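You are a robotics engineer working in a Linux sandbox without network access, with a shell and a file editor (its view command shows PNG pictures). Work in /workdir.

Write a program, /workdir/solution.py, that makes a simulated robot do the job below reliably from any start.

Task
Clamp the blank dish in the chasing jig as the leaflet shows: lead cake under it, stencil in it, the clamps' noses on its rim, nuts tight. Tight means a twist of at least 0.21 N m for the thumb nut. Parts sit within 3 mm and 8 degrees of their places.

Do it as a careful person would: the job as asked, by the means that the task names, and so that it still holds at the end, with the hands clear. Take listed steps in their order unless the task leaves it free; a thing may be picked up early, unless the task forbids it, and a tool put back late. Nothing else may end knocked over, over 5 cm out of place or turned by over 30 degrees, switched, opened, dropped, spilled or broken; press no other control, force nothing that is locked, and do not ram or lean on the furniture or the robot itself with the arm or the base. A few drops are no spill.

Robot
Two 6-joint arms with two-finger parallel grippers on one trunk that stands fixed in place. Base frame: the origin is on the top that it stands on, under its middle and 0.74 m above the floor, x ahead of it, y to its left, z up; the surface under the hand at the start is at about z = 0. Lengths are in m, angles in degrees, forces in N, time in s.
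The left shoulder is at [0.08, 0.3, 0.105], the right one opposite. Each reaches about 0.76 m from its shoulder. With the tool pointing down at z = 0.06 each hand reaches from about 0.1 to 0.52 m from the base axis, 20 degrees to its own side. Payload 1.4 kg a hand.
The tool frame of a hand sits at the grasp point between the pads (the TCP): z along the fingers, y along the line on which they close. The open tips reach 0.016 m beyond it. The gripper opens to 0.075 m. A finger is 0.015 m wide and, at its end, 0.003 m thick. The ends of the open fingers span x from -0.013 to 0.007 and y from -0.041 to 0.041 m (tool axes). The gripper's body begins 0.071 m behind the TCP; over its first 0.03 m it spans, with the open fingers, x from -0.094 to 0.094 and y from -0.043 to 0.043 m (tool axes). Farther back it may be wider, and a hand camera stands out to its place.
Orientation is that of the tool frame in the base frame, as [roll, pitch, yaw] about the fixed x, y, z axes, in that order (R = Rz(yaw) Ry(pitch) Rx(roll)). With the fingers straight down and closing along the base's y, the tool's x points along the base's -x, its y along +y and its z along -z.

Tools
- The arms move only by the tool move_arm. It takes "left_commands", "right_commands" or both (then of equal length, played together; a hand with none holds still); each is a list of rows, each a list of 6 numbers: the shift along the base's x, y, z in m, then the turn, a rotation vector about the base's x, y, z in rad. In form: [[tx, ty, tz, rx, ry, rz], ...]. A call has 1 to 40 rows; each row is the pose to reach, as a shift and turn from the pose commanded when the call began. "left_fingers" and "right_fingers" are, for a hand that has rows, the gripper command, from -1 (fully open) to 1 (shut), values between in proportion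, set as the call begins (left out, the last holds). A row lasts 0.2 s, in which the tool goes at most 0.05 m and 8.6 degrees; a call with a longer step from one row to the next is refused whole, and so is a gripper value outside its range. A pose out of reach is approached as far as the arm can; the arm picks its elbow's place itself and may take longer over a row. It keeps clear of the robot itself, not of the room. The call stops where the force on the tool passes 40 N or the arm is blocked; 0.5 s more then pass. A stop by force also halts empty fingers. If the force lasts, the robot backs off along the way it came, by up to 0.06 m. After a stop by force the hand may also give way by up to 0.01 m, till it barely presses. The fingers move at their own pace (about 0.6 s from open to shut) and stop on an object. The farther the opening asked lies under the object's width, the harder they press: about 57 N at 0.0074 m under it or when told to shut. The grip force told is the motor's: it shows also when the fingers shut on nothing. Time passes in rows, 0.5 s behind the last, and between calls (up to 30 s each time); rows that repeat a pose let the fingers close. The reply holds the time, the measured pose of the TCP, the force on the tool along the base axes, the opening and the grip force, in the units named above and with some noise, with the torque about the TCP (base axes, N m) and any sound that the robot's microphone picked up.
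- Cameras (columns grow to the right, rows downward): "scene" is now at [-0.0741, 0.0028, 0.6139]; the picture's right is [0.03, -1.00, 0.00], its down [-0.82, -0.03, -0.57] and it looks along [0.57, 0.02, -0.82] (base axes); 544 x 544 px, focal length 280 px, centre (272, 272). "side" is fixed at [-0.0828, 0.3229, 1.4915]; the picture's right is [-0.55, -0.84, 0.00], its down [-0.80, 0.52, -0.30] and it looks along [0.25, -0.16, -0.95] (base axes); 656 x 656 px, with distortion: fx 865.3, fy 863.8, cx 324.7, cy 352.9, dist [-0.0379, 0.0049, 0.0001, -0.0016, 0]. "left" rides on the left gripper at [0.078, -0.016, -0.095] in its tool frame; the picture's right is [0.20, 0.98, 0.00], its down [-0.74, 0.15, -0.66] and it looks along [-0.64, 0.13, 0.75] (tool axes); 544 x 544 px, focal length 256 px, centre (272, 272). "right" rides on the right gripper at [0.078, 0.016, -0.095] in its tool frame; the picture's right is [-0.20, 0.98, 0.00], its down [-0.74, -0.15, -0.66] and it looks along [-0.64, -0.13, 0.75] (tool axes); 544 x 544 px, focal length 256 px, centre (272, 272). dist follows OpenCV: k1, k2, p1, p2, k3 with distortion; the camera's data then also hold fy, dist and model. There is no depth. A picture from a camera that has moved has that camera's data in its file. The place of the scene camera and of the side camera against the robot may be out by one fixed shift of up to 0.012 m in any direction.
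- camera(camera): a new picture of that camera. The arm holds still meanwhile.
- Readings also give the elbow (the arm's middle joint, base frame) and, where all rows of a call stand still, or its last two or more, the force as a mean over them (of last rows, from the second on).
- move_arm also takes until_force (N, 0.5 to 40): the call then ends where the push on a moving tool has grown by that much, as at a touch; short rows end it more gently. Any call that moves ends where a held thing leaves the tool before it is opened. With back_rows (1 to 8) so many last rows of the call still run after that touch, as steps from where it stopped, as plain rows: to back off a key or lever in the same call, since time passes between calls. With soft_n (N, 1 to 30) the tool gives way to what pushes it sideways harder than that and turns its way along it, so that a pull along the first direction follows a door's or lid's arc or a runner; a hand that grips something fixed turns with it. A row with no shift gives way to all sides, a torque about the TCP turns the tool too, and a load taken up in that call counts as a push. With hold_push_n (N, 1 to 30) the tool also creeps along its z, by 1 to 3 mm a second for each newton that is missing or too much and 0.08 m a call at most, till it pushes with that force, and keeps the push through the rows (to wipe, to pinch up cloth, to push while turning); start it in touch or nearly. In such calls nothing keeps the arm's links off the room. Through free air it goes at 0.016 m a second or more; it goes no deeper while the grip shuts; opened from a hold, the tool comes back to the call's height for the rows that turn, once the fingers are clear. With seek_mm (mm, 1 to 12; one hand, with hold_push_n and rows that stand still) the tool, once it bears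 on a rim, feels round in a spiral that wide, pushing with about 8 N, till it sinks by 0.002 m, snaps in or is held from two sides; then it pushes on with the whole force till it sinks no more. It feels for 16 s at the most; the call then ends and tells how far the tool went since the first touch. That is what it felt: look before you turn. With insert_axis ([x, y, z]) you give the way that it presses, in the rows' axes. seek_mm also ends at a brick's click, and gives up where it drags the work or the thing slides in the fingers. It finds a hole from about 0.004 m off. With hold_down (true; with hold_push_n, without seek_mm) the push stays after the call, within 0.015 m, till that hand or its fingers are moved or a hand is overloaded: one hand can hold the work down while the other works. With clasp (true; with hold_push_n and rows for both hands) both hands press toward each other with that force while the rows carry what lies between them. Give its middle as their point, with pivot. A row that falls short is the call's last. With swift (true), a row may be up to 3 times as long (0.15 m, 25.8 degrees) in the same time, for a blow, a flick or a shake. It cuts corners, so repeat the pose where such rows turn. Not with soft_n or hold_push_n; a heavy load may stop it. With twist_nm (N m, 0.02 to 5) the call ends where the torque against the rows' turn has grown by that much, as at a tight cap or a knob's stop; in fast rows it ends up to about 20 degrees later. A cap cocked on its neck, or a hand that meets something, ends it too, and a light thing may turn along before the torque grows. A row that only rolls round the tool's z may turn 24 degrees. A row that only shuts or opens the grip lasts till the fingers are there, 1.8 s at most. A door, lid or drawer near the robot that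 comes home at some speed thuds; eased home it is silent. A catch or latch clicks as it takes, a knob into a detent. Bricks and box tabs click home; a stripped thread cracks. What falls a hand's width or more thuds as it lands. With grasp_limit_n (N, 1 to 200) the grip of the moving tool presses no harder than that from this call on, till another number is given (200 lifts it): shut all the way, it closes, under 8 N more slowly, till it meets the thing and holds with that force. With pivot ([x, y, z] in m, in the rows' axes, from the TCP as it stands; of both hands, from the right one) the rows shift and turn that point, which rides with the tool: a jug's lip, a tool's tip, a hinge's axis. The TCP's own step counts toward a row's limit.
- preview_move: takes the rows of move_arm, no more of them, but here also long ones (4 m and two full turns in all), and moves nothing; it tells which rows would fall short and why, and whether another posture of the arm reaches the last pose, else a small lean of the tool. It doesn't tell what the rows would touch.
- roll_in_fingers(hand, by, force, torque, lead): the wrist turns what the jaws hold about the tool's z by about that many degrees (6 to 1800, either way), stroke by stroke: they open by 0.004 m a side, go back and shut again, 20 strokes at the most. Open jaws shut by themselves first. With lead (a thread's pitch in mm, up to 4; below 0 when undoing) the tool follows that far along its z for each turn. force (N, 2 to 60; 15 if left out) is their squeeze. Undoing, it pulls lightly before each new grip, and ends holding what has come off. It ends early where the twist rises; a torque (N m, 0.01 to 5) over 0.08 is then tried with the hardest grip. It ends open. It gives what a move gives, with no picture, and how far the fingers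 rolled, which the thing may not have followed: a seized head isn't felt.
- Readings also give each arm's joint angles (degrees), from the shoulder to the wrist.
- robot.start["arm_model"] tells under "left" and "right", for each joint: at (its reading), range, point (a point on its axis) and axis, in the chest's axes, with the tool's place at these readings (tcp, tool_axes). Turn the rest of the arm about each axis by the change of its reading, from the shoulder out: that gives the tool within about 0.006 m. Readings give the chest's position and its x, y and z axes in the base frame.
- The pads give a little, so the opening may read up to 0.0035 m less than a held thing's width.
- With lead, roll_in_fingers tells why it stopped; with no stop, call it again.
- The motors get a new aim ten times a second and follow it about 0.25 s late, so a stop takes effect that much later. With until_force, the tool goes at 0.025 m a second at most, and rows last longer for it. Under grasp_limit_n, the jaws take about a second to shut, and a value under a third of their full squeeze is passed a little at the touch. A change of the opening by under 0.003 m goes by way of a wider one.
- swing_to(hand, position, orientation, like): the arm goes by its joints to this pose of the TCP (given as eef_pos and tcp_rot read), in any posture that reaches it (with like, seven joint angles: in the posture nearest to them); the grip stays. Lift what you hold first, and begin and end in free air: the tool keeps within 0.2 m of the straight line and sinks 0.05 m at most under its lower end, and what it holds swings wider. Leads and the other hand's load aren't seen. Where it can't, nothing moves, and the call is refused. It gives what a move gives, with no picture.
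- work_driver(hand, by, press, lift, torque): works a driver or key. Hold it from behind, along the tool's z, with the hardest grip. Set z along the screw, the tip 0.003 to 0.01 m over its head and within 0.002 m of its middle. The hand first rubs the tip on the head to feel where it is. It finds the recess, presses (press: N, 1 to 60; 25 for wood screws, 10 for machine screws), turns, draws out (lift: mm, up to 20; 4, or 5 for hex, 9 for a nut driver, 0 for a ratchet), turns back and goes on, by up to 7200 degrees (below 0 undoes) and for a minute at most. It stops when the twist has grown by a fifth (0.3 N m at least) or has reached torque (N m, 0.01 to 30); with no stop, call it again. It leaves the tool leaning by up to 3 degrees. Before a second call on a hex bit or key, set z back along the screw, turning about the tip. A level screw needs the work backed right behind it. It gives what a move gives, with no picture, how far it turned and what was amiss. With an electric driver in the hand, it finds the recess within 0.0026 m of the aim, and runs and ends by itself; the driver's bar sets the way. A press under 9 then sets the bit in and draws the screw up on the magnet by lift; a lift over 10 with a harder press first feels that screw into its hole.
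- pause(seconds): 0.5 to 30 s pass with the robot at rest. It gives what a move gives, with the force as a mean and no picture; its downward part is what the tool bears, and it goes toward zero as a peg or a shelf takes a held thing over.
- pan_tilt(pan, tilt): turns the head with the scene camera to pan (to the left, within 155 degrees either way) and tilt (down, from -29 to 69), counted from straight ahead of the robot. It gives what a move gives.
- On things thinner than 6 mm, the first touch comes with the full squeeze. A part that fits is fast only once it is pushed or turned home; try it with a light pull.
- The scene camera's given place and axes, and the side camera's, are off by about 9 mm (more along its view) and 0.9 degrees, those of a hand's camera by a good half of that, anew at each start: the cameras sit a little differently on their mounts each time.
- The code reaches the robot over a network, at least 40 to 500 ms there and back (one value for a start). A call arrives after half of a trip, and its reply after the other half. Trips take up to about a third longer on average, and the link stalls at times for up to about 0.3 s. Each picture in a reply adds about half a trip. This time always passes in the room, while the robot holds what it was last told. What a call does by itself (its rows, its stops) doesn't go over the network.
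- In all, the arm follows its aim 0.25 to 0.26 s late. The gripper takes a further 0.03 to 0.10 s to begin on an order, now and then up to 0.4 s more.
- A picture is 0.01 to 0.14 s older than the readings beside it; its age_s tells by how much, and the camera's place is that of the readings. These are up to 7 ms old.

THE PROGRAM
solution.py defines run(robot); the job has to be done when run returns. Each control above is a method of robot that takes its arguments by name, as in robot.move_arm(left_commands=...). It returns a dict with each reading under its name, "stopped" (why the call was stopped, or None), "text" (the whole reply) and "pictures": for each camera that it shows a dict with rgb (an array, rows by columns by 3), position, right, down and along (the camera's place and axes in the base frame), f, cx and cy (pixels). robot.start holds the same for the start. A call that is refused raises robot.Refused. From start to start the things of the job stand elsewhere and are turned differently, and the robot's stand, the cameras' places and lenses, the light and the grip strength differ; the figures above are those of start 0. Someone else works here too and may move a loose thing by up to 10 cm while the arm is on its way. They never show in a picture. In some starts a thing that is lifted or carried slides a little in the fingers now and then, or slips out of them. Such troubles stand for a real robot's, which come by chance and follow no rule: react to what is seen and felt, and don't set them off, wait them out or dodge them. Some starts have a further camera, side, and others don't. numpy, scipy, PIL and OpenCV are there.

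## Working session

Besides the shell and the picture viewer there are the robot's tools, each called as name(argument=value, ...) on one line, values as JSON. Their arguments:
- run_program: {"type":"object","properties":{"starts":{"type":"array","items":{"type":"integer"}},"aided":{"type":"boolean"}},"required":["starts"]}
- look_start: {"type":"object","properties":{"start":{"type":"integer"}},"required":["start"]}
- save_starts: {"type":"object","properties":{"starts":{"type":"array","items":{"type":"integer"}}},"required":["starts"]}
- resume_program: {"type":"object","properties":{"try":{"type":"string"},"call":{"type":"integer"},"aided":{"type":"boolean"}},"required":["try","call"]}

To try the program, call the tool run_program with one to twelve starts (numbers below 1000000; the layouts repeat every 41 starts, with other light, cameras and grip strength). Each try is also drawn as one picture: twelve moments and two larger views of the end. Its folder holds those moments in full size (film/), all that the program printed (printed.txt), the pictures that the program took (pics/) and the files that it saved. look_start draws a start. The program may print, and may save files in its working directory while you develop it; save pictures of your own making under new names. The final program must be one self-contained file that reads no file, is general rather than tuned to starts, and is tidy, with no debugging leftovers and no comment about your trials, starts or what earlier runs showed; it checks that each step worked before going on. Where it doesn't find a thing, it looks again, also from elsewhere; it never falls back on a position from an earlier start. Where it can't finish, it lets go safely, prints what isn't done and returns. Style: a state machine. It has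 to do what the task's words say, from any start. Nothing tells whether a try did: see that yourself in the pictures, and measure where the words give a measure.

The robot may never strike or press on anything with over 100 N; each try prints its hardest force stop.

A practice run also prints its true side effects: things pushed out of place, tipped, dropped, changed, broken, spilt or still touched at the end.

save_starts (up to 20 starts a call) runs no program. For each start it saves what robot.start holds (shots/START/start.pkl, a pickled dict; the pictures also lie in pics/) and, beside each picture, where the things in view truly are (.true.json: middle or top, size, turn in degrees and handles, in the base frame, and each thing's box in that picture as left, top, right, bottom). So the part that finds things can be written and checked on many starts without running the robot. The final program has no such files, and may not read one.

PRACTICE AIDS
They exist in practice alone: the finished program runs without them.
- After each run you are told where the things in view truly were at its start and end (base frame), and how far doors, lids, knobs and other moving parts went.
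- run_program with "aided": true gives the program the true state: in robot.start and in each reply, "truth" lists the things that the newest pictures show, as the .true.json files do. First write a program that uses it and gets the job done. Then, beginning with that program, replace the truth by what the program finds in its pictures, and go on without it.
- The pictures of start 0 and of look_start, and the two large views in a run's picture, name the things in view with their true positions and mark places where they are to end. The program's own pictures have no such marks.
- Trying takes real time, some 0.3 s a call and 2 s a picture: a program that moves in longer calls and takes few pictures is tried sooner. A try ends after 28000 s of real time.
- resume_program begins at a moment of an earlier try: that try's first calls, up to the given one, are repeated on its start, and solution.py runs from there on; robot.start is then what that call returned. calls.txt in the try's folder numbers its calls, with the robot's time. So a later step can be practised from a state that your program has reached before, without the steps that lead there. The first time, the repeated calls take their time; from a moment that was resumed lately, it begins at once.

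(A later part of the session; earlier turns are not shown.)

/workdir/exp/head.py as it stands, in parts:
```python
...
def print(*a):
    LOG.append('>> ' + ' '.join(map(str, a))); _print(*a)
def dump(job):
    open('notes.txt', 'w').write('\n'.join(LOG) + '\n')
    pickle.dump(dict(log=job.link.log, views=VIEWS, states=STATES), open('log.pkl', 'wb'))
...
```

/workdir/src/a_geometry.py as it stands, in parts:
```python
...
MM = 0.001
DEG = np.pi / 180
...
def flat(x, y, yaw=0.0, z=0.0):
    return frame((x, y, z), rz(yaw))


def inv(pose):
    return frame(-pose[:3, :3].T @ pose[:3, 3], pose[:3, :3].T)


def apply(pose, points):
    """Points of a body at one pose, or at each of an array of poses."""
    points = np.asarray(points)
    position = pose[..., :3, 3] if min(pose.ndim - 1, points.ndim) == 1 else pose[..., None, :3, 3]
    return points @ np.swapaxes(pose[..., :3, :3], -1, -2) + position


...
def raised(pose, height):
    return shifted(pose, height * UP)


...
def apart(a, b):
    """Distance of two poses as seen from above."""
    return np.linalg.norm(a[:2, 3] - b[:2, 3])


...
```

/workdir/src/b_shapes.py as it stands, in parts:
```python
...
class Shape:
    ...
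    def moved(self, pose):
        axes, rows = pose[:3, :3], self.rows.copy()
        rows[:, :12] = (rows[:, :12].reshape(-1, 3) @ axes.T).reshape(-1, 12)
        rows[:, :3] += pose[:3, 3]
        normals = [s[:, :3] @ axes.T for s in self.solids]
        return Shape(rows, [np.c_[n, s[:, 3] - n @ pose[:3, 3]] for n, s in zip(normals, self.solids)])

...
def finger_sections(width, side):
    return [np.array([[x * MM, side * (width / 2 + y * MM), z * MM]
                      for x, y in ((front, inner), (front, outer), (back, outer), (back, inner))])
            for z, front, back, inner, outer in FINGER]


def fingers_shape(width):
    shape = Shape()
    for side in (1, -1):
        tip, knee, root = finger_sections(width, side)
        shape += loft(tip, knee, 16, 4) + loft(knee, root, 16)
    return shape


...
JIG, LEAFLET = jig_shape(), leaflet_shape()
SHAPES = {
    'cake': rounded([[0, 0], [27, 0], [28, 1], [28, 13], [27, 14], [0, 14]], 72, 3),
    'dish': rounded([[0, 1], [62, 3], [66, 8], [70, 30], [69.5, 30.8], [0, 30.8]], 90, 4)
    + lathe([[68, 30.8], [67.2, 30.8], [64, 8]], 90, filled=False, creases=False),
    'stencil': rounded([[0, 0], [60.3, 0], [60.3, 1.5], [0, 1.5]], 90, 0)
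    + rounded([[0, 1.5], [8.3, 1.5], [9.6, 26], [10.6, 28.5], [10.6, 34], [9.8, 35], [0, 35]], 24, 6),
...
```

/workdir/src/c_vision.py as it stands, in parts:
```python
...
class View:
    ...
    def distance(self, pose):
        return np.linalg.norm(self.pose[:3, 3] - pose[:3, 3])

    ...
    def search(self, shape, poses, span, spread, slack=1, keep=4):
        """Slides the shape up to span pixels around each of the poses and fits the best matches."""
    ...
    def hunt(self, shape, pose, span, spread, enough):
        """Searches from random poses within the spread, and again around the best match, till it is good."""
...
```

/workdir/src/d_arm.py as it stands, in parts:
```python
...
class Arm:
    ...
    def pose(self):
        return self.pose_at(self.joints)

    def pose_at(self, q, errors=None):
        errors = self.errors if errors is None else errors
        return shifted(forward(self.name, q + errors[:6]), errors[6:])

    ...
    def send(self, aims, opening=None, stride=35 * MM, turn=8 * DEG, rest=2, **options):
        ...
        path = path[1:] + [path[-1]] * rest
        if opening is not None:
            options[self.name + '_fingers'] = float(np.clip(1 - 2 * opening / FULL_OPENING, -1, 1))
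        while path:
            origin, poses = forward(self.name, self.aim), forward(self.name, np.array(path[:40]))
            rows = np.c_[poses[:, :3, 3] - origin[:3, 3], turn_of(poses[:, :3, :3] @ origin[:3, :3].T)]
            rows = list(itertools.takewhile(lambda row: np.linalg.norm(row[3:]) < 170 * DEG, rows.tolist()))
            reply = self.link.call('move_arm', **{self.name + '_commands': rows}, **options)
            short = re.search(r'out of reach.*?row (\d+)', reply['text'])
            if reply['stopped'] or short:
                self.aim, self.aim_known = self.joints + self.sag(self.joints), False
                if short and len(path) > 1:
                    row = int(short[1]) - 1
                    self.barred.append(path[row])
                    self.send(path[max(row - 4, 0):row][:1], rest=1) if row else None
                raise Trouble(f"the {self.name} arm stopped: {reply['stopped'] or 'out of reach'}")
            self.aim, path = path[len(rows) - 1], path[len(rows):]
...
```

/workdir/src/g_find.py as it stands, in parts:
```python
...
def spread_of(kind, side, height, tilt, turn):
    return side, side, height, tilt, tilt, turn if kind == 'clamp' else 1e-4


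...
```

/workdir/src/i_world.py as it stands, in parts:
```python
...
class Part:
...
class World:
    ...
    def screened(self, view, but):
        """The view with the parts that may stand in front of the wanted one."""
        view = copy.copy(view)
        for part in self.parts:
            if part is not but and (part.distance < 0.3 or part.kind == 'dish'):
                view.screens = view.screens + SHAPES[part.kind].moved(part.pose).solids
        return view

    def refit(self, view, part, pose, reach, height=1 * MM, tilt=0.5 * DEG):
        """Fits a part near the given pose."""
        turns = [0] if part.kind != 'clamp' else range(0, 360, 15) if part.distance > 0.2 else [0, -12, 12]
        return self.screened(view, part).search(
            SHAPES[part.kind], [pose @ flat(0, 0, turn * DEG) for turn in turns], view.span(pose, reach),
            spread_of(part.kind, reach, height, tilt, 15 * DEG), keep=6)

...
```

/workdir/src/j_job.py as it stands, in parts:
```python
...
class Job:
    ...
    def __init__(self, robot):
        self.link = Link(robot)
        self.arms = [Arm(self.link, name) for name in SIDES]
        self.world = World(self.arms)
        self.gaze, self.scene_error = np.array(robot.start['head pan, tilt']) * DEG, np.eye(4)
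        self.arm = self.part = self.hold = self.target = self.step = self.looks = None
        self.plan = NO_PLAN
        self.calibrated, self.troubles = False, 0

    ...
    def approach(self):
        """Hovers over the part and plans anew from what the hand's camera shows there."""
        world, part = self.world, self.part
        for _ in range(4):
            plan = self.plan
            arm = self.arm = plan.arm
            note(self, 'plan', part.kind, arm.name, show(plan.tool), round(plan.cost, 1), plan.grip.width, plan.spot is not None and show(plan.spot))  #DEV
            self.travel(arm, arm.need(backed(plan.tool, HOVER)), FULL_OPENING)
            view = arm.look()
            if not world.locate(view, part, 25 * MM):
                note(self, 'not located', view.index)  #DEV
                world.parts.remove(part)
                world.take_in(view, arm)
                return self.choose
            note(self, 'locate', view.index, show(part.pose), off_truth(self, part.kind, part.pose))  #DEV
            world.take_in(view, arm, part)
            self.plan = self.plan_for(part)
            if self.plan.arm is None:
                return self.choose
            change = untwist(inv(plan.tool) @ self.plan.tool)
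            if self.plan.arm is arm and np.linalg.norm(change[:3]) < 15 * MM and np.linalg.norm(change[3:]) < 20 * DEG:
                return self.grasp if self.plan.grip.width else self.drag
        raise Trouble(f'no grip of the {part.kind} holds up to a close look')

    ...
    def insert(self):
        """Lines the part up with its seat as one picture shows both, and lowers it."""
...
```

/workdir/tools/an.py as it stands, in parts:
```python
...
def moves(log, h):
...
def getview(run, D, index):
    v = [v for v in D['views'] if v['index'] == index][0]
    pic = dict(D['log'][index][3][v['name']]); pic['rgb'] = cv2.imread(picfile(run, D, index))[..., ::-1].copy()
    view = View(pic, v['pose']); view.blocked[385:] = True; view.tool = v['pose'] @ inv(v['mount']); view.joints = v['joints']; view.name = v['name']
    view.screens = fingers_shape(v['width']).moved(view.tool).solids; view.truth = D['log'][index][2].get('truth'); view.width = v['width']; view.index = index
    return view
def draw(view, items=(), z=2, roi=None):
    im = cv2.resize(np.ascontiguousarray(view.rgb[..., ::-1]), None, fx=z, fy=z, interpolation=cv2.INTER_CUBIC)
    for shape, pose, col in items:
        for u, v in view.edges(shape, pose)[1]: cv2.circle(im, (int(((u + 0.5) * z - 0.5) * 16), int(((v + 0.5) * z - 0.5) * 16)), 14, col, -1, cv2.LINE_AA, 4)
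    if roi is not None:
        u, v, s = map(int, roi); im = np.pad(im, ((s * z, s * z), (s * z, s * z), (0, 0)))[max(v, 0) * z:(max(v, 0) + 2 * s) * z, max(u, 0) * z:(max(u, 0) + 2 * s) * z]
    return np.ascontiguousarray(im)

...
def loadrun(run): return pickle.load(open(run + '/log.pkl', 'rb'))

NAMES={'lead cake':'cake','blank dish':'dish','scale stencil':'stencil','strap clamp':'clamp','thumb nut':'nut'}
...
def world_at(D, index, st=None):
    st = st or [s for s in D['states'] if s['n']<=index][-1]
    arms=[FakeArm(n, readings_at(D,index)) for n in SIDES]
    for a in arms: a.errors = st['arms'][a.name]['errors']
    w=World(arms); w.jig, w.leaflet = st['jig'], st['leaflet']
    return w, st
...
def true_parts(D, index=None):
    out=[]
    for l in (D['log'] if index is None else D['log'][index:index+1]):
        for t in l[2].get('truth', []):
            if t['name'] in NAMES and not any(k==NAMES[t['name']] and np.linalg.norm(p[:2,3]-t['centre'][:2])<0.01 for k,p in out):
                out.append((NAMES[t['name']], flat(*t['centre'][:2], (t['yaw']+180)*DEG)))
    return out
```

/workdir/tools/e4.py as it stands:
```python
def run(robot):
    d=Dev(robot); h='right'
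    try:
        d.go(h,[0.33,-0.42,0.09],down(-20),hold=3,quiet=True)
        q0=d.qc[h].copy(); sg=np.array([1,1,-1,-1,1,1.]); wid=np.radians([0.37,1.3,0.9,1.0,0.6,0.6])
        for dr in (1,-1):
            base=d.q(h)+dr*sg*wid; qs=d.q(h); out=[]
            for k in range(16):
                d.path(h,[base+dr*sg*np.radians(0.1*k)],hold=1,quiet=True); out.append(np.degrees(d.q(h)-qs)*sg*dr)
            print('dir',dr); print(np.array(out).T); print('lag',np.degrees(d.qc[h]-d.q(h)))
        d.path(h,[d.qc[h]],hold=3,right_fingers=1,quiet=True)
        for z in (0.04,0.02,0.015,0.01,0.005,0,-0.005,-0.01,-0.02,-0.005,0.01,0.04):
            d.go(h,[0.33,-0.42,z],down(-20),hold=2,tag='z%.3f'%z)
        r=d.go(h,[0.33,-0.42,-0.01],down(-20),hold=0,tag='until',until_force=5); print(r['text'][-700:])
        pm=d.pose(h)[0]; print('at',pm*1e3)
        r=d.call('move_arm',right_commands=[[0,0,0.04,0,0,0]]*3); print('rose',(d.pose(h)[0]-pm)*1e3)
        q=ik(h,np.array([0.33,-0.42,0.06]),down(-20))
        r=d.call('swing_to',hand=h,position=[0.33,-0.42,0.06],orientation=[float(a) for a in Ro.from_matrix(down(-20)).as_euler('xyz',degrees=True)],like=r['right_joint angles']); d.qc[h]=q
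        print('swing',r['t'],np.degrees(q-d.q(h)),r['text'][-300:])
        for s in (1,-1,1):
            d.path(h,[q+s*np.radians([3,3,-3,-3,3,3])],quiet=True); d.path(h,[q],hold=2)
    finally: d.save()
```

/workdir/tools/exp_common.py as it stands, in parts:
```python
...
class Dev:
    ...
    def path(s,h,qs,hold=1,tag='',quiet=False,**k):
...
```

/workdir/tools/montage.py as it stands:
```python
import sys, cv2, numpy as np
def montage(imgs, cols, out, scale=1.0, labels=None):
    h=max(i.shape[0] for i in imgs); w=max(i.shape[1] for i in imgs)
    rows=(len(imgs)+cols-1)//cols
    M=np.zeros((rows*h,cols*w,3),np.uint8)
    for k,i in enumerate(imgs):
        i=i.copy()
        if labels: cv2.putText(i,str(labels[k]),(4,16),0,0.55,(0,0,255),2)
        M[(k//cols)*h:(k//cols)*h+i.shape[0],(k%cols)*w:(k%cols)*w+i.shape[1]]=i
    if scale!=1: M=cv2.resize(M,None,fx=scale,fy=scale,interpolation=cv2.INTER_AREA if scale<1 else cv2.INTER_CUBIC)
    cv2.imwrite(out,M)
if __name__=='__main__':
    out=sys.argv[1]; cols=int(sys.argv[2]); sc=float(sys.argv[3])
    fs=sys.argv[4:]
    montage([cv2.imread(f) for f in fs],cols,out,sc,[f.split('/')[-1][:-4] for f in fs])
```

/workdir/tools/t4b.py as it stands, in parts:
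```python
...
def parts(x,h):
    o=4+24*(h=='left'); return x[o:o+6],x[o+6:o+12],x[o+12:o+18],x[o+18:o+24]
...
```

View /workdir/v/m.png

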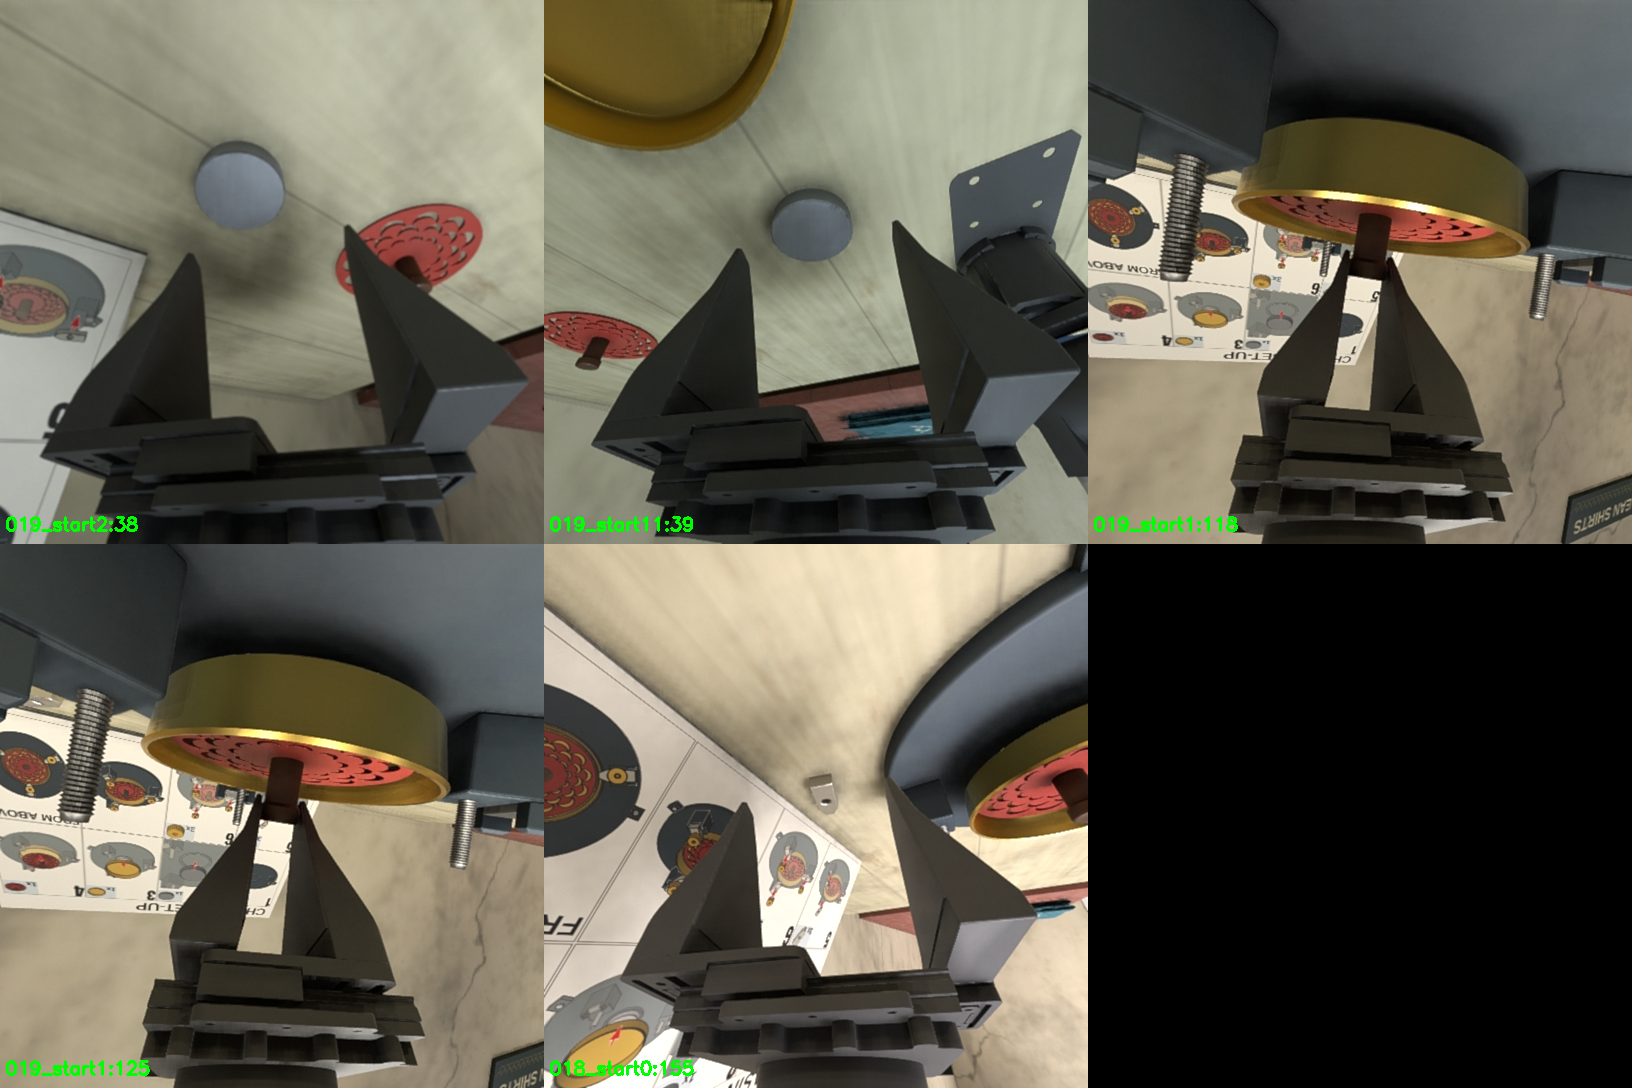

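```bash
cd /workdir && export OMP_NUM_THREADS=1 OPENBLAS_NUM_THREADS=1 && cat >> tools/an.py <<'E'

def full_world(D, index):
    w, st = world_at(D, index)
    w.parking = {a: st['parking'][a.name] for a in w.arms}
    for a in w.arms: a.mount = st['arms'][a.name]['mount']
    for d in st['parts']:
        p = Part.__new__(Part); p.__dict__.update(d); w.parts.append(p)
    return w, st
def handview(run, D, index):
    v = getview(run, D, index)
    v.fingers = [apply(v.tool, np.vstack(pair)) for side in (1, -1) for pair in itertools.pairwise(finger_sections(v.width, side))]
    return v
def show(T): return '%s %s' % (np.round(T[:3, 3] * 1e3, 1), np.round(Rotation.from_matrix(T[:3, :3]).as_euler('xyz', degrees=True), 1))
E
cat > tools/l1.py <<'E'
from an import *
import re as R
ims=[]
for run in ['runs/018_start0']+sorted(glob.glob('runs/019_start*')):
    try: notes=open(run+'/notes.txt').read().split('\n')
    except: continue
    D=None
    for i,l in enumerate(notes):
        if 'not located' in l:
            D=D or loadrun(run); idx=int(l.split()[-1]); pl=notes[i-1]; kind=pl.split()[3]
            xyz=np.array(R.search(r'\[(.*?)\]',pl)[1].split(),float)*MM
            w,st=full_world(D,idx-1); v=handview(run,D,idx)
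            c=[p for p in w.parts if p.kind==kind]
            if not c: print(run,idx,'none'); continue
            part=min(c,key=lambda p:np.linalg.norm(p.pose[:2,3]-xyz[:2]))
            tp=[p for k,p in true_parts(D,idx) if k==kind]
            t=min(tp,key=lambda p:apart(p,part.pose)) if tp else None
            f=w.refit(v,part,raised(part.pose,-part.pose[2,3]),25*MM)
            s='%s %d %s prior %s fit %s q%.2f sh%.2f'%(run[5:],idx,kind,np.round(part.pose[:2,3]/MM),show(f.pose),f.quality,f.share)
            if t is not None:
                g=w.screened(v,part).hunt(SHAPES[kind],t,30,spread_of(kind,15*MM,6*MM,1*DEG,15*DEG),0.9)
                s+=' | true %s free %s q%.2f'%(np.round(t[:2,3]/MM),show(g.pose),g.quality)
            print(s)
            im=draw(v,[(SHAPES[kind],f.pose,(0,255,0))],1)[:385]; cv2.putText(im,'%s %d'%(run[9:],idx),(5,20),0,0.6,(255,0,0),2); ims.append(im)
montage(ims,4,'v/m.png',0.75)
E
cd /workdir && python3 tools/l1.py
```

```text
018_start0 155 clamp prior [491. -90.] fit [534.7 -72.5   0.2] [  0.    0.  -77.3] q0.19 sh1.00 | true [510.   1.] free [517.9   0.9  -4.1] [ 0.5 -2.  74. ] q0.78
019_start1 64 dish prior [521. 486.] fit [487.4 479.2   0.1] [ 0.  -0.1  0. ] q0.17 sh0.96 | true [468. 505.] free [469.4 508.8   1.8] [  -2.3   -0.3 -106. ] q0.84
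019_start11 39 cake prior [188. 167.] fit [195.8 198.    1.3] [-0.  0. -0.] q0.51 sh1.00 | true [187. 193.] free [194.5 195.    7. ] [ -0.1   0.5 -80. ] q0.94
019_start11 56 cake prior [188. 167.] fit [195.4 197.6   2.6] [ 0.4 -0.  -0. ] q0.57 sh1.00 | true [187. 193.] free [194.8 194.9   6.7] [ -0.    0.3 -80. ] q0.92
019_start12 68 dish prior [339. 578.] fit [351.4 619.1   0. ] [-0.1 -0.  -0. ] q0.18 sh0.90 | true [377. 641.] free [379.  641.9   2.9] [ -2.    1.6 177. ] q0.69
019_start12 161 stencil prior [188. 735.] fit [188.7 734.1   1.9] [-0.2 -0.7  0. ] q0.44 sh1.00 | true [183. 730.] free [187.2 732.9   8.3] [ 0.8 -1.3 92. ] q0.98
019_start2 38 cake prior [384.  -1.] fit [389.7 -10.3   0.7] [ 0.  -0.1 -0. ] q0.65 sh1.00 | true [385. -11.] free [389.4 -10.4   1.5] [-1.2 -0.8 19. ] q0.67
019_start2 53 cake prior [383.  -1.] fit [389.7  -9.9  -0.1] [ 0.  -0.1  0. ] q0.56 sh1.00 | true [385. -11.] free [389.5 -10.3   1. ] [-1.6 -0.8 19. ] q0.60
019_start2 67 cake prior [382.  -4.] fit [389.6  -9.4  -0.1] [ 0.  -0.1  0. ] q0.57 sh1.00 | true [385. -11.] free [390.2  -9.1  -0.7] [-0.7 -2.4 19. ] q0.67
019_start2 73 cake prior [384.  -6.] fit [389.5  -9.8   0.4] [ 0.  -0.1  0. ] q0.57 sh1.00 | true [385. -11.] free [389.2 -10.2   1.8] [ 0.3 -0.9 19. ] q0.71
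019_start2 77 cake prior [388.  -9.] fit [389.   -8.8  -0.4] [ 0. -0. -0.] q0.60 sh1.00 | true [385. -11.] free [389.8  -8.2  -1.6] [ 1.1 -1.8 19. ] q0.65
019_start3 38 cake prior [367. 218.] fit [364.1 234.1  -0.8] [-0.1  0.  -0. ] q0.69 sh1.00 | true [363. 231.] free [364.  233.9  -0.7] [-1.1  0.9 23. ] q0.70
019_start3 55 cake prior [368. 218.] fit [364.6 236.1  -0.2] [0.  0.1 0. ] q0.69 sh1.00 | true [363. 231.] free [364.6 236.1  -0.2] [ 0.8  0.2 23. ] q0.70
019_start3 143 stencil prior [341.  31.] fit [341.4  31.    0. ] [ 0.   0.  30.4] q0.00 sh0.00 | true [335.  30.] free [335.  30.   0.] [  0.   0. 167.] q0.00
019_start5 100 stencil prior [708. 445.] fit [690.6 448.5  -1.4] [-0.3 -0.1  0. ] q0.30 sh0.75 | true [699. 452.] free [699.4 452.7 -10.4] [ -0.4   1.2 -37. ] q1.00
019_start7 154 stencil prior [287. 812.] fit [281.8 809.4   0.8] [-0.2 -0.1 -0. ] q0.42 sh1.00 | true [283. 806.] free [280.  806.3   9.7] [ -0.3  -1.6 108. ] q0.98
019_start9 276 nut prior [ 214. -162.] fit [ 244.6 -167.7   -0. ] [-0.  0.  0.] q0.19 sh1.00 | true [ 167. -196.] free [ 167.4 -194.3   -0.4] [ -0.3   0.  -92. ] q0.99
```

View /workdir/v/m.png

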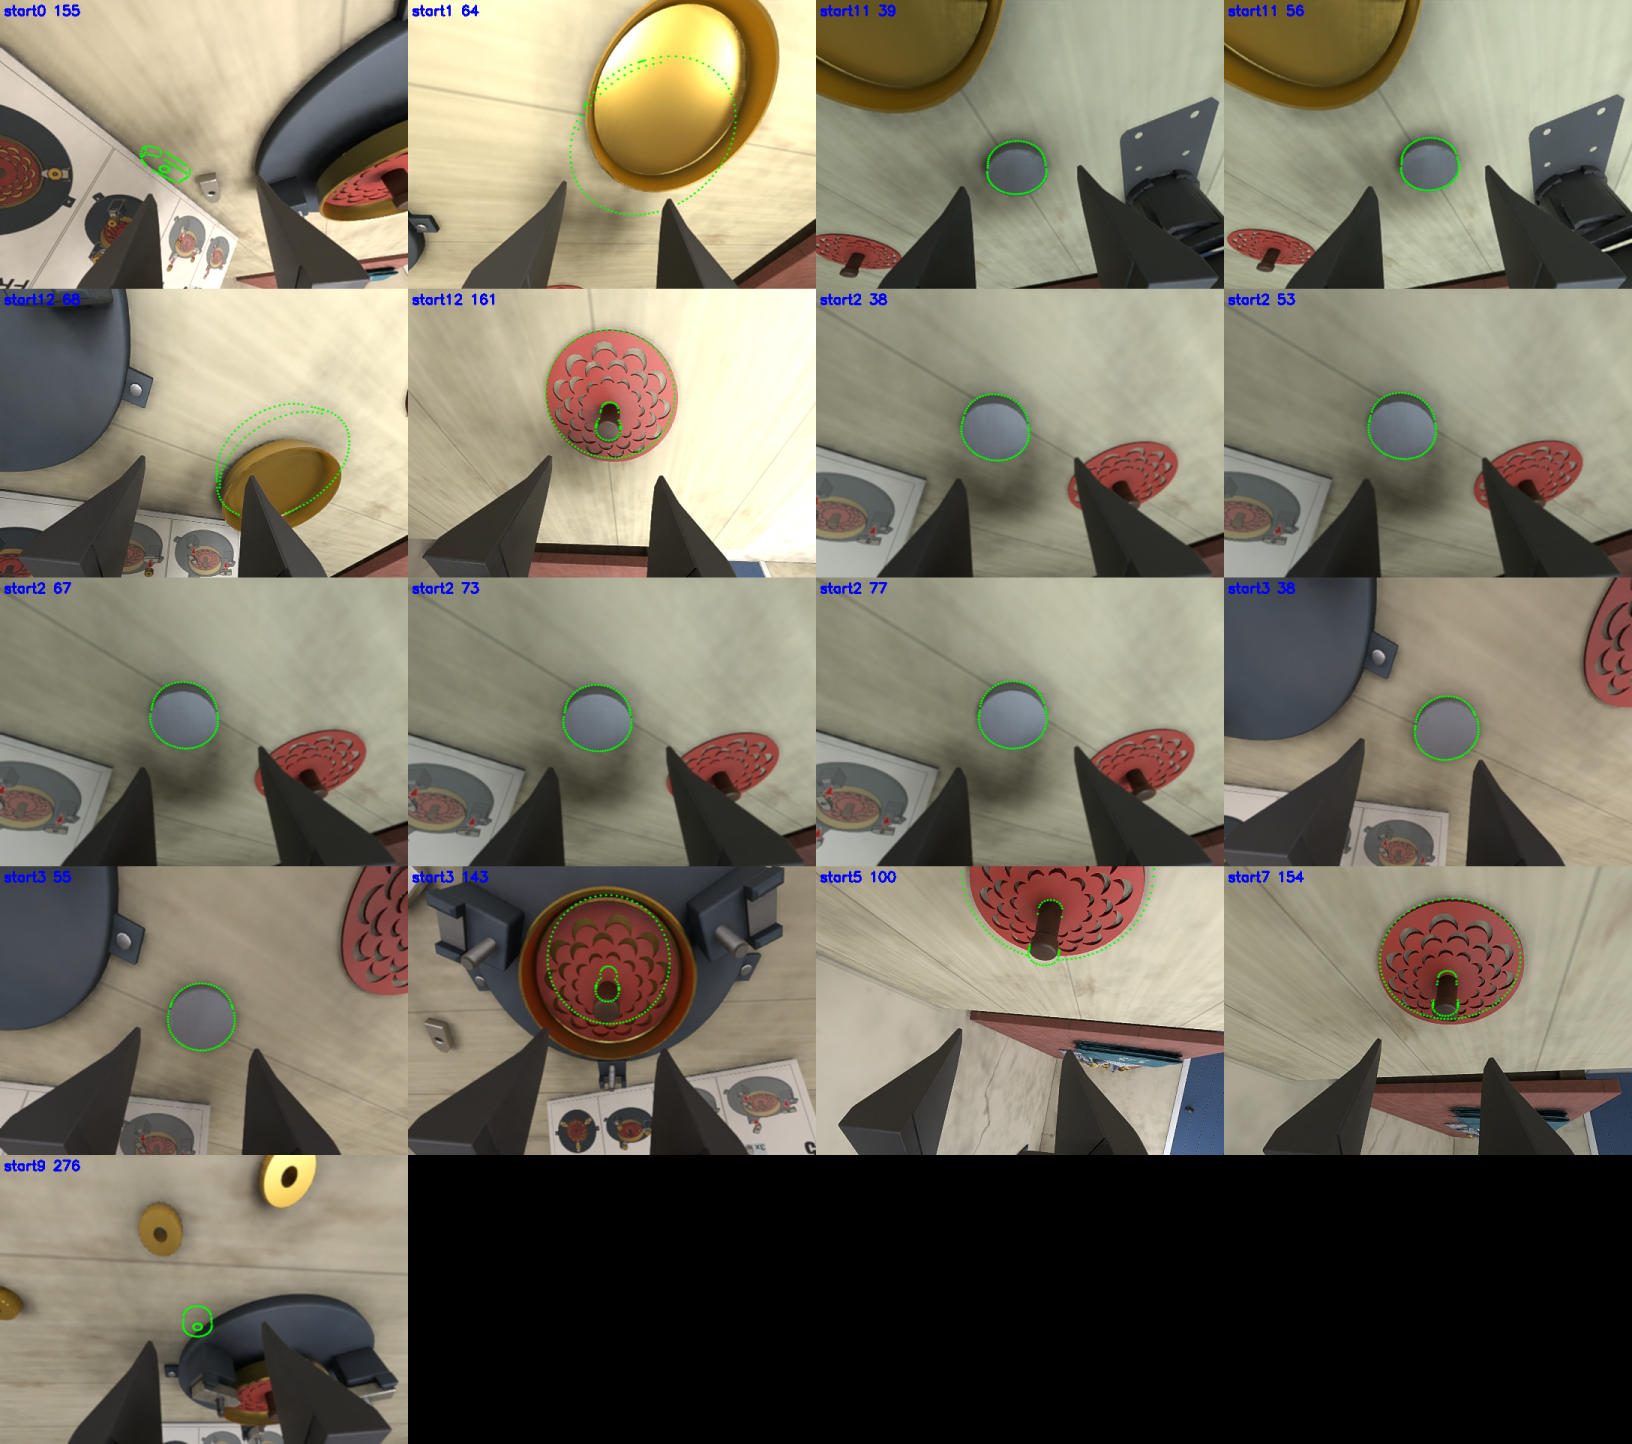

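```bash
cd /workdir && cat tools/t13.py; for k in 3 8; do echo "--- $k"; grep -B14 -A8 -m1 ">> " runs/019_start$k/notes.txt | cut -c1-170; done; echo "--- 8b"; grep -B12 -m1 "no place" runs/019_start8/notes.txt | cut -c1-170
```

```text
import sys; sys.path.insert(0,'tools')
from an import *
NAMES={'lead cake':'cake','blank dish':'dish','scale stencil':'stencil','strap clamp':'clamp','thumb nut':'nut'}
def cake(p): return lathe([[0,0],[p[0]-p[2],0],[p[0],p[2]],[p[0],p[1]-p[3]],[p[0]-p[3]*0.3,p[1]-p[3]*0.3],[p[0]-p[3],p[1]],[0,p[1]]],72,3,creases=False)
def dish(p): return lathe([[0,0],[p[0],p[1]],[p[2],p[3]],[p[4],p[5]],[p[4]-0.5,p[5]+0.7],[0,p[5]+0.7]],90,4,creases=False)+lathe([[p[6]+0.5,p[5]+0.7],[p[6],p[5]+0.7],[p[6]-p[7],8]],90,filled=False,creases=False)
def stencil(p): return lathe([[0,0],[p[0],0],[p[0],p[1]],[0,p[1]]],90,creases=False)+lathe([[0,1],[p[2],1],[p[3],p[4]],[p[5],p[6]],[p[5],p[7]-p[8]],[p[5]-p[8],p[7]],[0,p[7]]],24,6,creases=False)
def nut(p): return lathe([[0,0],[p[0]-p[2],0],[p[0],p[2]],[p[0],p[1]-p[3]],[p[0]-p[3],p[1]],[0,p[1]]],48,4,creases=False)+bore(p[4],p[1])
def clamp(p): return prism([[p[0],-p[1]],[p[0],p[1]],[p[2],p[3]],[-p[4],p[3]],[-p[4],-p[3]],[p[2],-p[3]]],p[5],p[6],[4,6,14,8,14,6],3)+bore(p[7],12)
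MODELS=dict(cake=(cake,[28,14,1,1.5]),dish=(dish,[63,3,67,9,70,30,67.5,3]),stencil=(stencil,[60.5,1,8.5,8.5,26,10,30,36,1.5]),nut=(nut,[13.9,15,1,1,4.2]),clamp=(clamp,[24.8,3.9,12.8,9.9,25.8,0.3,11.7,4.7]))
def cases(kind,runs,near=0.3):
    out=[]
    for r in runs:
        D=loadrun(r)
        for vv in D['views']:
            v=getview(r,D,vv['index'])
            for t in v.truth or []:
                if NAMES.get(t['name'])!=kind: continue
                if t['tilt']>1 and kind!='dish': continue
                T=flat(*t['centre'][:2],(t['yaw']+180)*DEG,t['foot_top_z'][0])
                if np.linalg.norm(T[:3,3]-v.pose[:3,3])>near: continue
                table=abs(T[2,3])<0.001
                sp=(5*MM,5*MM,(0.3 if table else 2)*MM)+((0.3*DEG,)*2 if t['tilt']<1 else (3*DEG,)*2)+(3*DEG if kind=='clamp' else 1e-4,)
                f=v.search(SHAPES[kind],[T],14,sp)
                if f.quality>(0.25 if kind=='dish' else 0.5) and f.count>0.2*len(SHAPES[kind].rows)/2: out.append((v,T,f.pose,sp,r[5:8]))
    return out
def score(shape,C,keep=False):
    tot=[]
    for i,(v,T,P,sp,r) in enumerate(C):
        f=v.fit(shape,P,sp,(3,2,2),prior=T)
        pts,px,n=v.edges(shape,f.pose); d,c=v.nearest_edges(px,n,2)
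        tot.append(np.mean(np.clip(c/16,0,1)*np.exp(-0.5*(d/0.5)**2))-0.01*min(((f.pose[2,3]-T[2,3])/sp[2])**2,9))
        if keep: C[i]=(v,T,f.pose,sp,r)
    return np.mean(tot)
if __name__=='__main__':
    kind=sys.argv[1]; make,p=MODELS[kind]; p=np.array(p,float)
    C=cases(kind,sys.argv[2:]); C=C[::len(C)//14+1]; print(kind,len(C),'old',score(SHAPES[kind],C))
    best=score(make(p),C,True); print(best)
    for step in (1.0,1.0,0.5,0.5,0.25,0.25):
        for i in range(len(p)):
            for s in (step,-step):
                while True:
                    q=p.copy(); q[i]+=s
                    if q[i]<=0: break
                    sc=score(make(q),C)
                    if sc>best+1e-3: best,p=sc,q
                    else: break
        best=score(make(p),C,True); print(step,p,round(best,3),flush=True)
    ims=[]
    for v,T,P,sp,r in C:
        f=v.fit(make(p),P,(5*MM,)*3+sp[3:],(3,2,2,2),prior=T); print(r,v.index,np.round((f.pose[:3,3]-T[:3,3])*1e3,1),round(T[2,3]*1e3),round(f.quality,2))
        px=v.edges(make(p),P)[1]; c=(px.max(0)+px.min(0))/2; h=int(np.ptp(px,axis=0).max()*0.6)+2; z=max(2,int(480/(2*h)))
        ims.append(cv2.resize(draw(v,[(make(p),P,(0,0,255) if kind!='stencil' else (0,255,0))],z,(*c,h)),(480,480)))
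    montage(ims[:12],4,f'v/{kind}.png',1)
--- 3
126 t366 hold 126 [ 0.1  0.  -0.5] [0.  0.3 0. ] 0.88 100 off [2.7 2.2 1.1] yaw -0 tilt 1
126 t366 jig 126 [-1.3  1.2 -0.6] [-0.3  0.6 -0.2] 0.71 260
126 t366 miss [ -0.2   0.6 -48.7]
130 t372 hold 130 [ 0.   0.  -0.1] [-0.1 -0.5  0. ] 0.83 100 off [4.6 1.8 2.4] yaw -0 tilt 0
130 t372 jig 130 [0.8 1.4 0.4] [-0.5  0.6  0.1] 0.7 229
130 t372 miss [ 3.1 -0.9  3. ]
133 t377 hold 133 [ 0.  -0.4 -0.1] [-0.3  0.2 -0. ] 0.77 107 off [5.  2.1 2. ] yaw -0 tilt 1
133 t377 jig 133 [ 1.3  2.  -0.1] [-0.4  0.5  0.1] 0.73 226
133 t377 miss [0.1 0.6 0.9]
134 t381 dipped [-0.9 -0.9  1.7] [ 0.5  0.3 -0.1]
134 t381 home [-0.9 -0.9  1.7] [ 0.5  0.3 -0.1]
138 t388 inspect
139 t388 jig 139 [-0.3  1.9 -0.3] [-0.6  0.4 -0.1] 0.77 317
139 t388 seated [2.7 0.3 1.1] [-0.4  0.3 30. ] 0.61 32 true [-3.8 -0.7 52. ] tilt 0
>> inspect: the stencil does not sit in its place
139 t388 recover
141 t393 choose
141 t393 approach
141 t393 plan stencil left [338.2  31.9  70.3] [180.   10.  165.4] 1.2 0.0205 False
143 t396 not located 143
143 t396 choose
143 t396 search
156 t440 cl(275,-113 q0.96) cl(419,-186 q1.00) cl(331,-115 q0.74) cl(134,-200 q0.87) nu(394,-354 q1.00) nu(530,-427 q0.88) nu(493,-376 q1.00)
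--- 8
164 t435 miss [ 0.2 -2.6 -5.3]
166 t438 hold 166 [ 0.1  0.1 -0.1] [ 0.1  0.  -0.1] 0.72 87 off [ 3.5 -3.1  3.4] yaw 1 tilt 3
166 t438 jig 166 [2.3 0.  0.6] [ 0.3 -0.1 -0. ] 0.89 97
166 t438 miss [ 1.   0.5 -0.6]
168 t440 hold 168 [-0.1 -0.   0.1] [ 0.  0. -0.] 0.73 86 off [ 4.  -3.3  3.1] yaw 1 tilt 3
168 t440 jig 168 [2.  0.3 0.2] [ 0.3 -0.  -0.1] 0.89 101
168 t440 miss [ 0.4 -0.1 -0.6]
169 t444 dipped [ 2.9 -1.3 23.4] [-0.9 -0.8  0. ]
170 t447 lower [ 2.3 -1.2 12.4] [-0.1 -0.5 -0. ]
171 t450 down [ 2.9 -1.5  1.3] [-0.1 -0.3 -0. ]
171 t450 home [ 2.9 -1.5  1.3] [-0.1 -0.3 -0. ]
175 t458 inspect
176 t458 jig 176 [ 1.9  0.2 -0.1] [ 0.4  0.1 -0. ] 0.89 115
176 t458 seated [-4.4  0.7 -5.2] [ 0.7  1.2 -1.4] 0.7 105 true [-44.9  76.6  62. ] tilt 0
>> inspect: the clamp does not sit in its place
176 t458 recover
178 t464 choose
178 t464 approach
178 t464 plan clamp right [287.2   9.3  69. ] [-180.    10.  -151.6] 17.6 0.0505 [231.2  90.6   0. ] [  0.   0. -45.]
180 t470 locate 180 [297.5   8.3  51.4] [  0.    0.  -64.7] off [ 6.3  1.8 -4.6] yaw -4 tilt 0
180 t470 plan clamp left [296.1  11.4  69.6] [-180.    10.   115.3] 6.8 0.0195 False
184 t492 locate 184 [291.8   5.5  52.8] [  0.    0.  -60.9] off [ 0.6 -1.1 -3.2] yaw 0 tilt 0
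184 t492 grasp
--- 8b
207 t543 inspect
208 t543 jig 208 [-1.2 -0.5 -0.7] [-0.   0.4 -0.1] 0.78 240
208 t543 seated [-0.8  0.4 -0.5] [2.9 0.2 0.4] 0.79 103 true [-45.9  76.6  62. ] tilt 0
208 t543 choose
208 t543 approach
208 t543 plan clamp right [ 237.8 -252.3   16.7] [-180.     0.  -152.3] 10.1 0.0195 [ 230.1 -224.4    0. ] [  0.   0. 120.]
212 t560 locate 212 [ 240.  -251.4   -0.2] [   0.     0.  -152.7] off [-0.6 -0.1 -0.2] yaw -1 tilt 0
212 t560 grasp
214 t568 locate [ 239.1 -250.8   -0.8] [   0.     0.  -152.6] off [-1.5  0.4 -0.8] yaw -1 tilt 0
220 t580 shut [-1.7 -0.5 -0.6  0.2 -0.4 -0.1] 0.0193
222 t583 hold 222 [ 1.2  0.3 -2.3] [-0.1  2.2 -0.2] 0.79 74 off [-2.5 -1.1  1.6] yaw 1 tilt 1
222 t583 carry
>> carry: there is no place to put the clamp down
```

```bash
cd /workdir && export OMP_NUM_THREADS=1 OPENBLAS_NUM_THREADS=1 && cat > tools/m1.py <<'E'
from an import *
from multiprocessing import Pool
def one(run):
    try: D=loadrun(run)
    except Exception: return []
    out=[]; last=D['states'][-1]; jig=last['jig']; cal=[s['n'] for s in D['states'] if s['state']=='survey'][0]
    prev={}
    for vv in D['views']:
        if vv['name']=='scene': continue
        i=vv['index']; v=handview(run,D,i); w,st=full_world(D,i)
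        arm=[a for a in w.arms if a.name==vv['name']][0]
        arm.errors=last['arms'][arm.name]['errors']
        v.tool=arm.pose_at(v.joints); v.pose=v.tool@vv['mount']; v.screens=fingers_shape(v.width).moved(v.tool).solids
        held=st['hold'] is not None or (st['state']=='grasp' and v.width<0.06 and i-st['n']>4)
        mv=[m for m in moves(D['log'][:i],arm.name)] if False else None
        rec=dict(run=run,i=i,name=arm.name,q=v.joints,mount=vv['mount'],cal=i<=cal,held=held,step=st['step'],home=last['arms'][arm.name]['home'],errors=arm.errors,state=st['state'])
        key=(arm.name,st['state'],st['n'])
        if st['state']=='insert' and key in prev: continue
        prev[key]=1
        if np.linalg.norm((v.pose-jig)[:3,3])<0.42 and st['state'] in('calibrate','insert','inspect','tighten'):
            f=w.screened(v,None).search(JIG,[jig],14,np.repeat((6*MM,1.2*DEG),3))
            if f.quality>0.55 and f.count>100: out.append(dict(rec,kind='jig',true=jig,seen=inv(v.pose)@f.pose,weight=f.weight,quality=f.quality))
        for t in v.truth or []:
            k=NAMES.get(t['name'])
            if k is None or t['tilt']>0.5 or abs(t['foot_top_z'][0])>0.001: continue
            T=flat(*t['centre'][:2],(t['yaw']+180)*DEG)@flat(0.45*MM*(k=='clamp'),0)
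            if v.distance(T)>0.2 or st['state'] not in('approach','grasp'): continue
            f=v.search(SHAPES[k],[T,raised(T,7*MM),raised(T,-7*MM)],24,spread_of(k,12*MM,8*MM,1.5*DEG,5*DEG),keep=6)
            if f.quality>0.6 and f.share>0.6: out.append(dict(rec,kind=k,true=T,seen=inv(v.pose)@f.pose,weight=f.weight,quality=f.quality))
    print(run,len(out),flush=True)
    return out
if __name__=='__main__':
    runs=['runs/018_start0']+sorted(glob.glob('runs/019_start*'))
    with Pool(2) as p: R=sum(p.map(one,runs,1),[])
    pickle.dump(R,open('v/sight.pkl','wb'))
E
time python3 tools/m1.py
```

```text
runs/019_start1 14
runs/018_start0 48
runs/019_start11 7
runs/019_start10 50
runs/019_start12 12
runs/019_start2 7
runs/019_start3 14
runs/019_start4 68
runs/019_start5 68
runs/019_start7 15
runs/019_start8 28
runs/019_start9 56
real	1m17.987s
user	2m17.284s
sys	0m3.189s
```

```bash
cd /workdir && echo "--- 5"; grep -B6 -A14 -m1 ">> " runs/019_start5/notes.txt | cut -c1-200; grep -c ">> " runs/019_start5/notes.txt; export OMP_NUM_THREADS=1; python3 - <<'E'
import sys; sys.path.insert(0,'tools')
from an import *
D=loadrun('runs/019_start5')
n=0
for i,l in enumerate(D['log']):
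    if 'out of reach' in l[2].get('text',''):
        n+=1
        if n in(1,2,3,10,21): print(i,l[0],len(l[1].get('left_commands',[])),l[2]['text'][:330].replace('\n',' | '), l[2]['left_joint angles'], l[2]['right_joint angles'])
E
```

```text
--- 5
224 t598 seated [ 0.5 -0.5  1.3] [-0.7 -0.4  0.3] 0.83 117 true [81.3 -1.2 62. ] tilt 0
224 t598 choose
224 t598 approach
224 t598 plan clamp left [ 28.6 140.   18.4] [180. -20.  -7.] 9.1 0.0195 False
226 t614 locate 226 [ 32.  129.5  -0.2] [ 0.   0.  -6.8] off [ 4.6 -5.4 -0.2] yaw -180 tilt 0
226 t614 plan clamp left [ 35.4 129.1  17.9] [180.   10.   -6.8] 4.2 0.0195 False
>> approach: the left arm stopped: out of reach
228 t620 recover
230 t624 choose
230 t624 approach
230 t624 plan clamp left [192.  121.6  17. ] [180.   10.  148.5] 3.4 0.0195 False
233 t635 locate 233 [198.1 118.2   0.1] [  0.    0.  147.6] off [ 9.5 -3.   0.1] yaw 1 tilt 0
233 t635 grasp
235 t640 locate [198.6 117.8   0.3] [  0.    0.  147.2] off [ 9.9 -3.4  0.3] yaw 0 tilt 0
242 t651 shut [-0.5  1.1  0.4  0.  -0.1 -0.3] 0.0194
244 t654 hold 244 [ 1.2 -0.1 -2.6] [-0.   1.1  0.1] 0.82 74 off [ 7.5 -2.2  3.8] yaw -0 tilt 1
244 t654 carry
245 t660 insert
246 t660 hold 246 [ 0.8  0.  -0.9] [ 0.   1.2 -0.1] 0.71 77 off [ 6.6 -3.1  2. ] yaw 0 tilt 1
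246 t660 jig 246 [-4.2 -0.1  0.1] [-0.1 -0.1  0. ] 0.9 128
246 t660 miss [ -0.8   3.7 -20.9]
22
227 move_arm 13 t: 619.0 | left_eef_pos: [0.0505, 0.1556, 0.0795] | left_tcp_rot: [-179.4, -20.8, -4.6] | left_contact_force: [-4.8, -2.3, 2.6] | left_torque: [-0.02, -0.12, 0.04] | left_gripper_width: 0.0749 | left_finger_force: 0.0 | left_joint angles: [128.4, -15.6, 0.0, 134.9, 73.1, 106.8, -54.3] | left_elbow: [0.0923, 0.3388, 0.3602] | left hand out of reac [128.4, -15.6, 0.0, 134.9, 73.1, 106.8, -54.3] [-120.3, 10.5, 0.0, 74.5, 79.6, 89.6, 0.5]
228 move_arm 2 t: 619.8 | left_eef_pos: [0.0497, 0.1559, 0.0784] | left_tcp_rot: [-179.2, -20.3, -4.8] | left_contact_force: [-5.7, -2.6, 2.2] | left_torque: [0.0, -0.12, 0.04] | left_gripper_width: 0.0749 | left_finger_force: 0.0 | left_joint angles: [128.3, -15.6, 0.0, 135.0, 72.9, 106.3, -54.6] | left_elbow: [0.0923, 0.3388, 0.3602] | left hand out of reach, [128.3, -15.6, 0.0, 135.0, 72.9, 106.3, -54.6] [-120.3, 10.5, 0.0, 74.5, 79.6, 89.6, 0.5]
260 move_arm 20 t: 695.7 | left_eef_pos: [0.0457, 0.1497, 0.0747] | left_tcp_rot: [175.9, 1.4, 176.2] | left_contact_force: [2.0, -3.3, 3.0] | left_torque: [0.11, -0.09, -0.14] | left_gripper_width: 0.0749 | left_finger_force: 0.1 | left_joint angles: [81.4, -21.9, 0.0, 133.5, 72.1, 92.2, 77.7] | left_elbow: [0.0455, 0.3759, 0.349] | left hand out of reach, appr [81.4, -21.9, 0.0, 133.5, 72.1, 92.2, 77.7] [-120.3, 10.6, 0.0, 74.4, 79.7, 89.5, 0.5]
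296 move_arm 10 t: 780.1 | left_eef_pos: [0.0367, 0.1459, 0.0773] | left_tcp_rot: [178.9, 30.2, 173.5] | left_contact_force: [1.1, -1.7, 2.9] | left_torque: [-0.03, 0.13, -0.05] | left_gripper_width: 0.0749 | left_finger_force: 0.0 | left_joint angles: [114.4, -19.5, 0.0, 132.0, 78.7, 118.2, 111.0] | left_elbow: [0.0881, 0.3589, 0.3546] | left hand out of reach, [114.4, -19.5, 0.0, 132.0, 78.7, 118.2, 111.0] [-120.3, 10.7, 0.0, 74.4, 79.8, 89.4, 0.5]
359 move_arm 40 t: 1040.6 | left_eef_pos: [0.0516, 0.152, 0.0787] | left_tcp_rot: [178.6, 22.9, 176.1] | left_contact_force: [1.5, -0.3, 3.2] | left_torque: [-0.14, -0.03, 0.08] | left_gripper_width: 0.0749 | left_finger_force: 0.1 | left_joint angles: [102.2, -24.9, 0.0, 133.6, 76.3, 112.4, 99.6] | left_elbow: [0.0806, 0.39, 0.3453] | left hand out of reach, ap [102.2, -24.9, 0.0, 133.6, 76.3, 112.4, 99.6] [-120.2, 10.3, 0.0, 74.4, 79.9, 90.0, 0.0]
```

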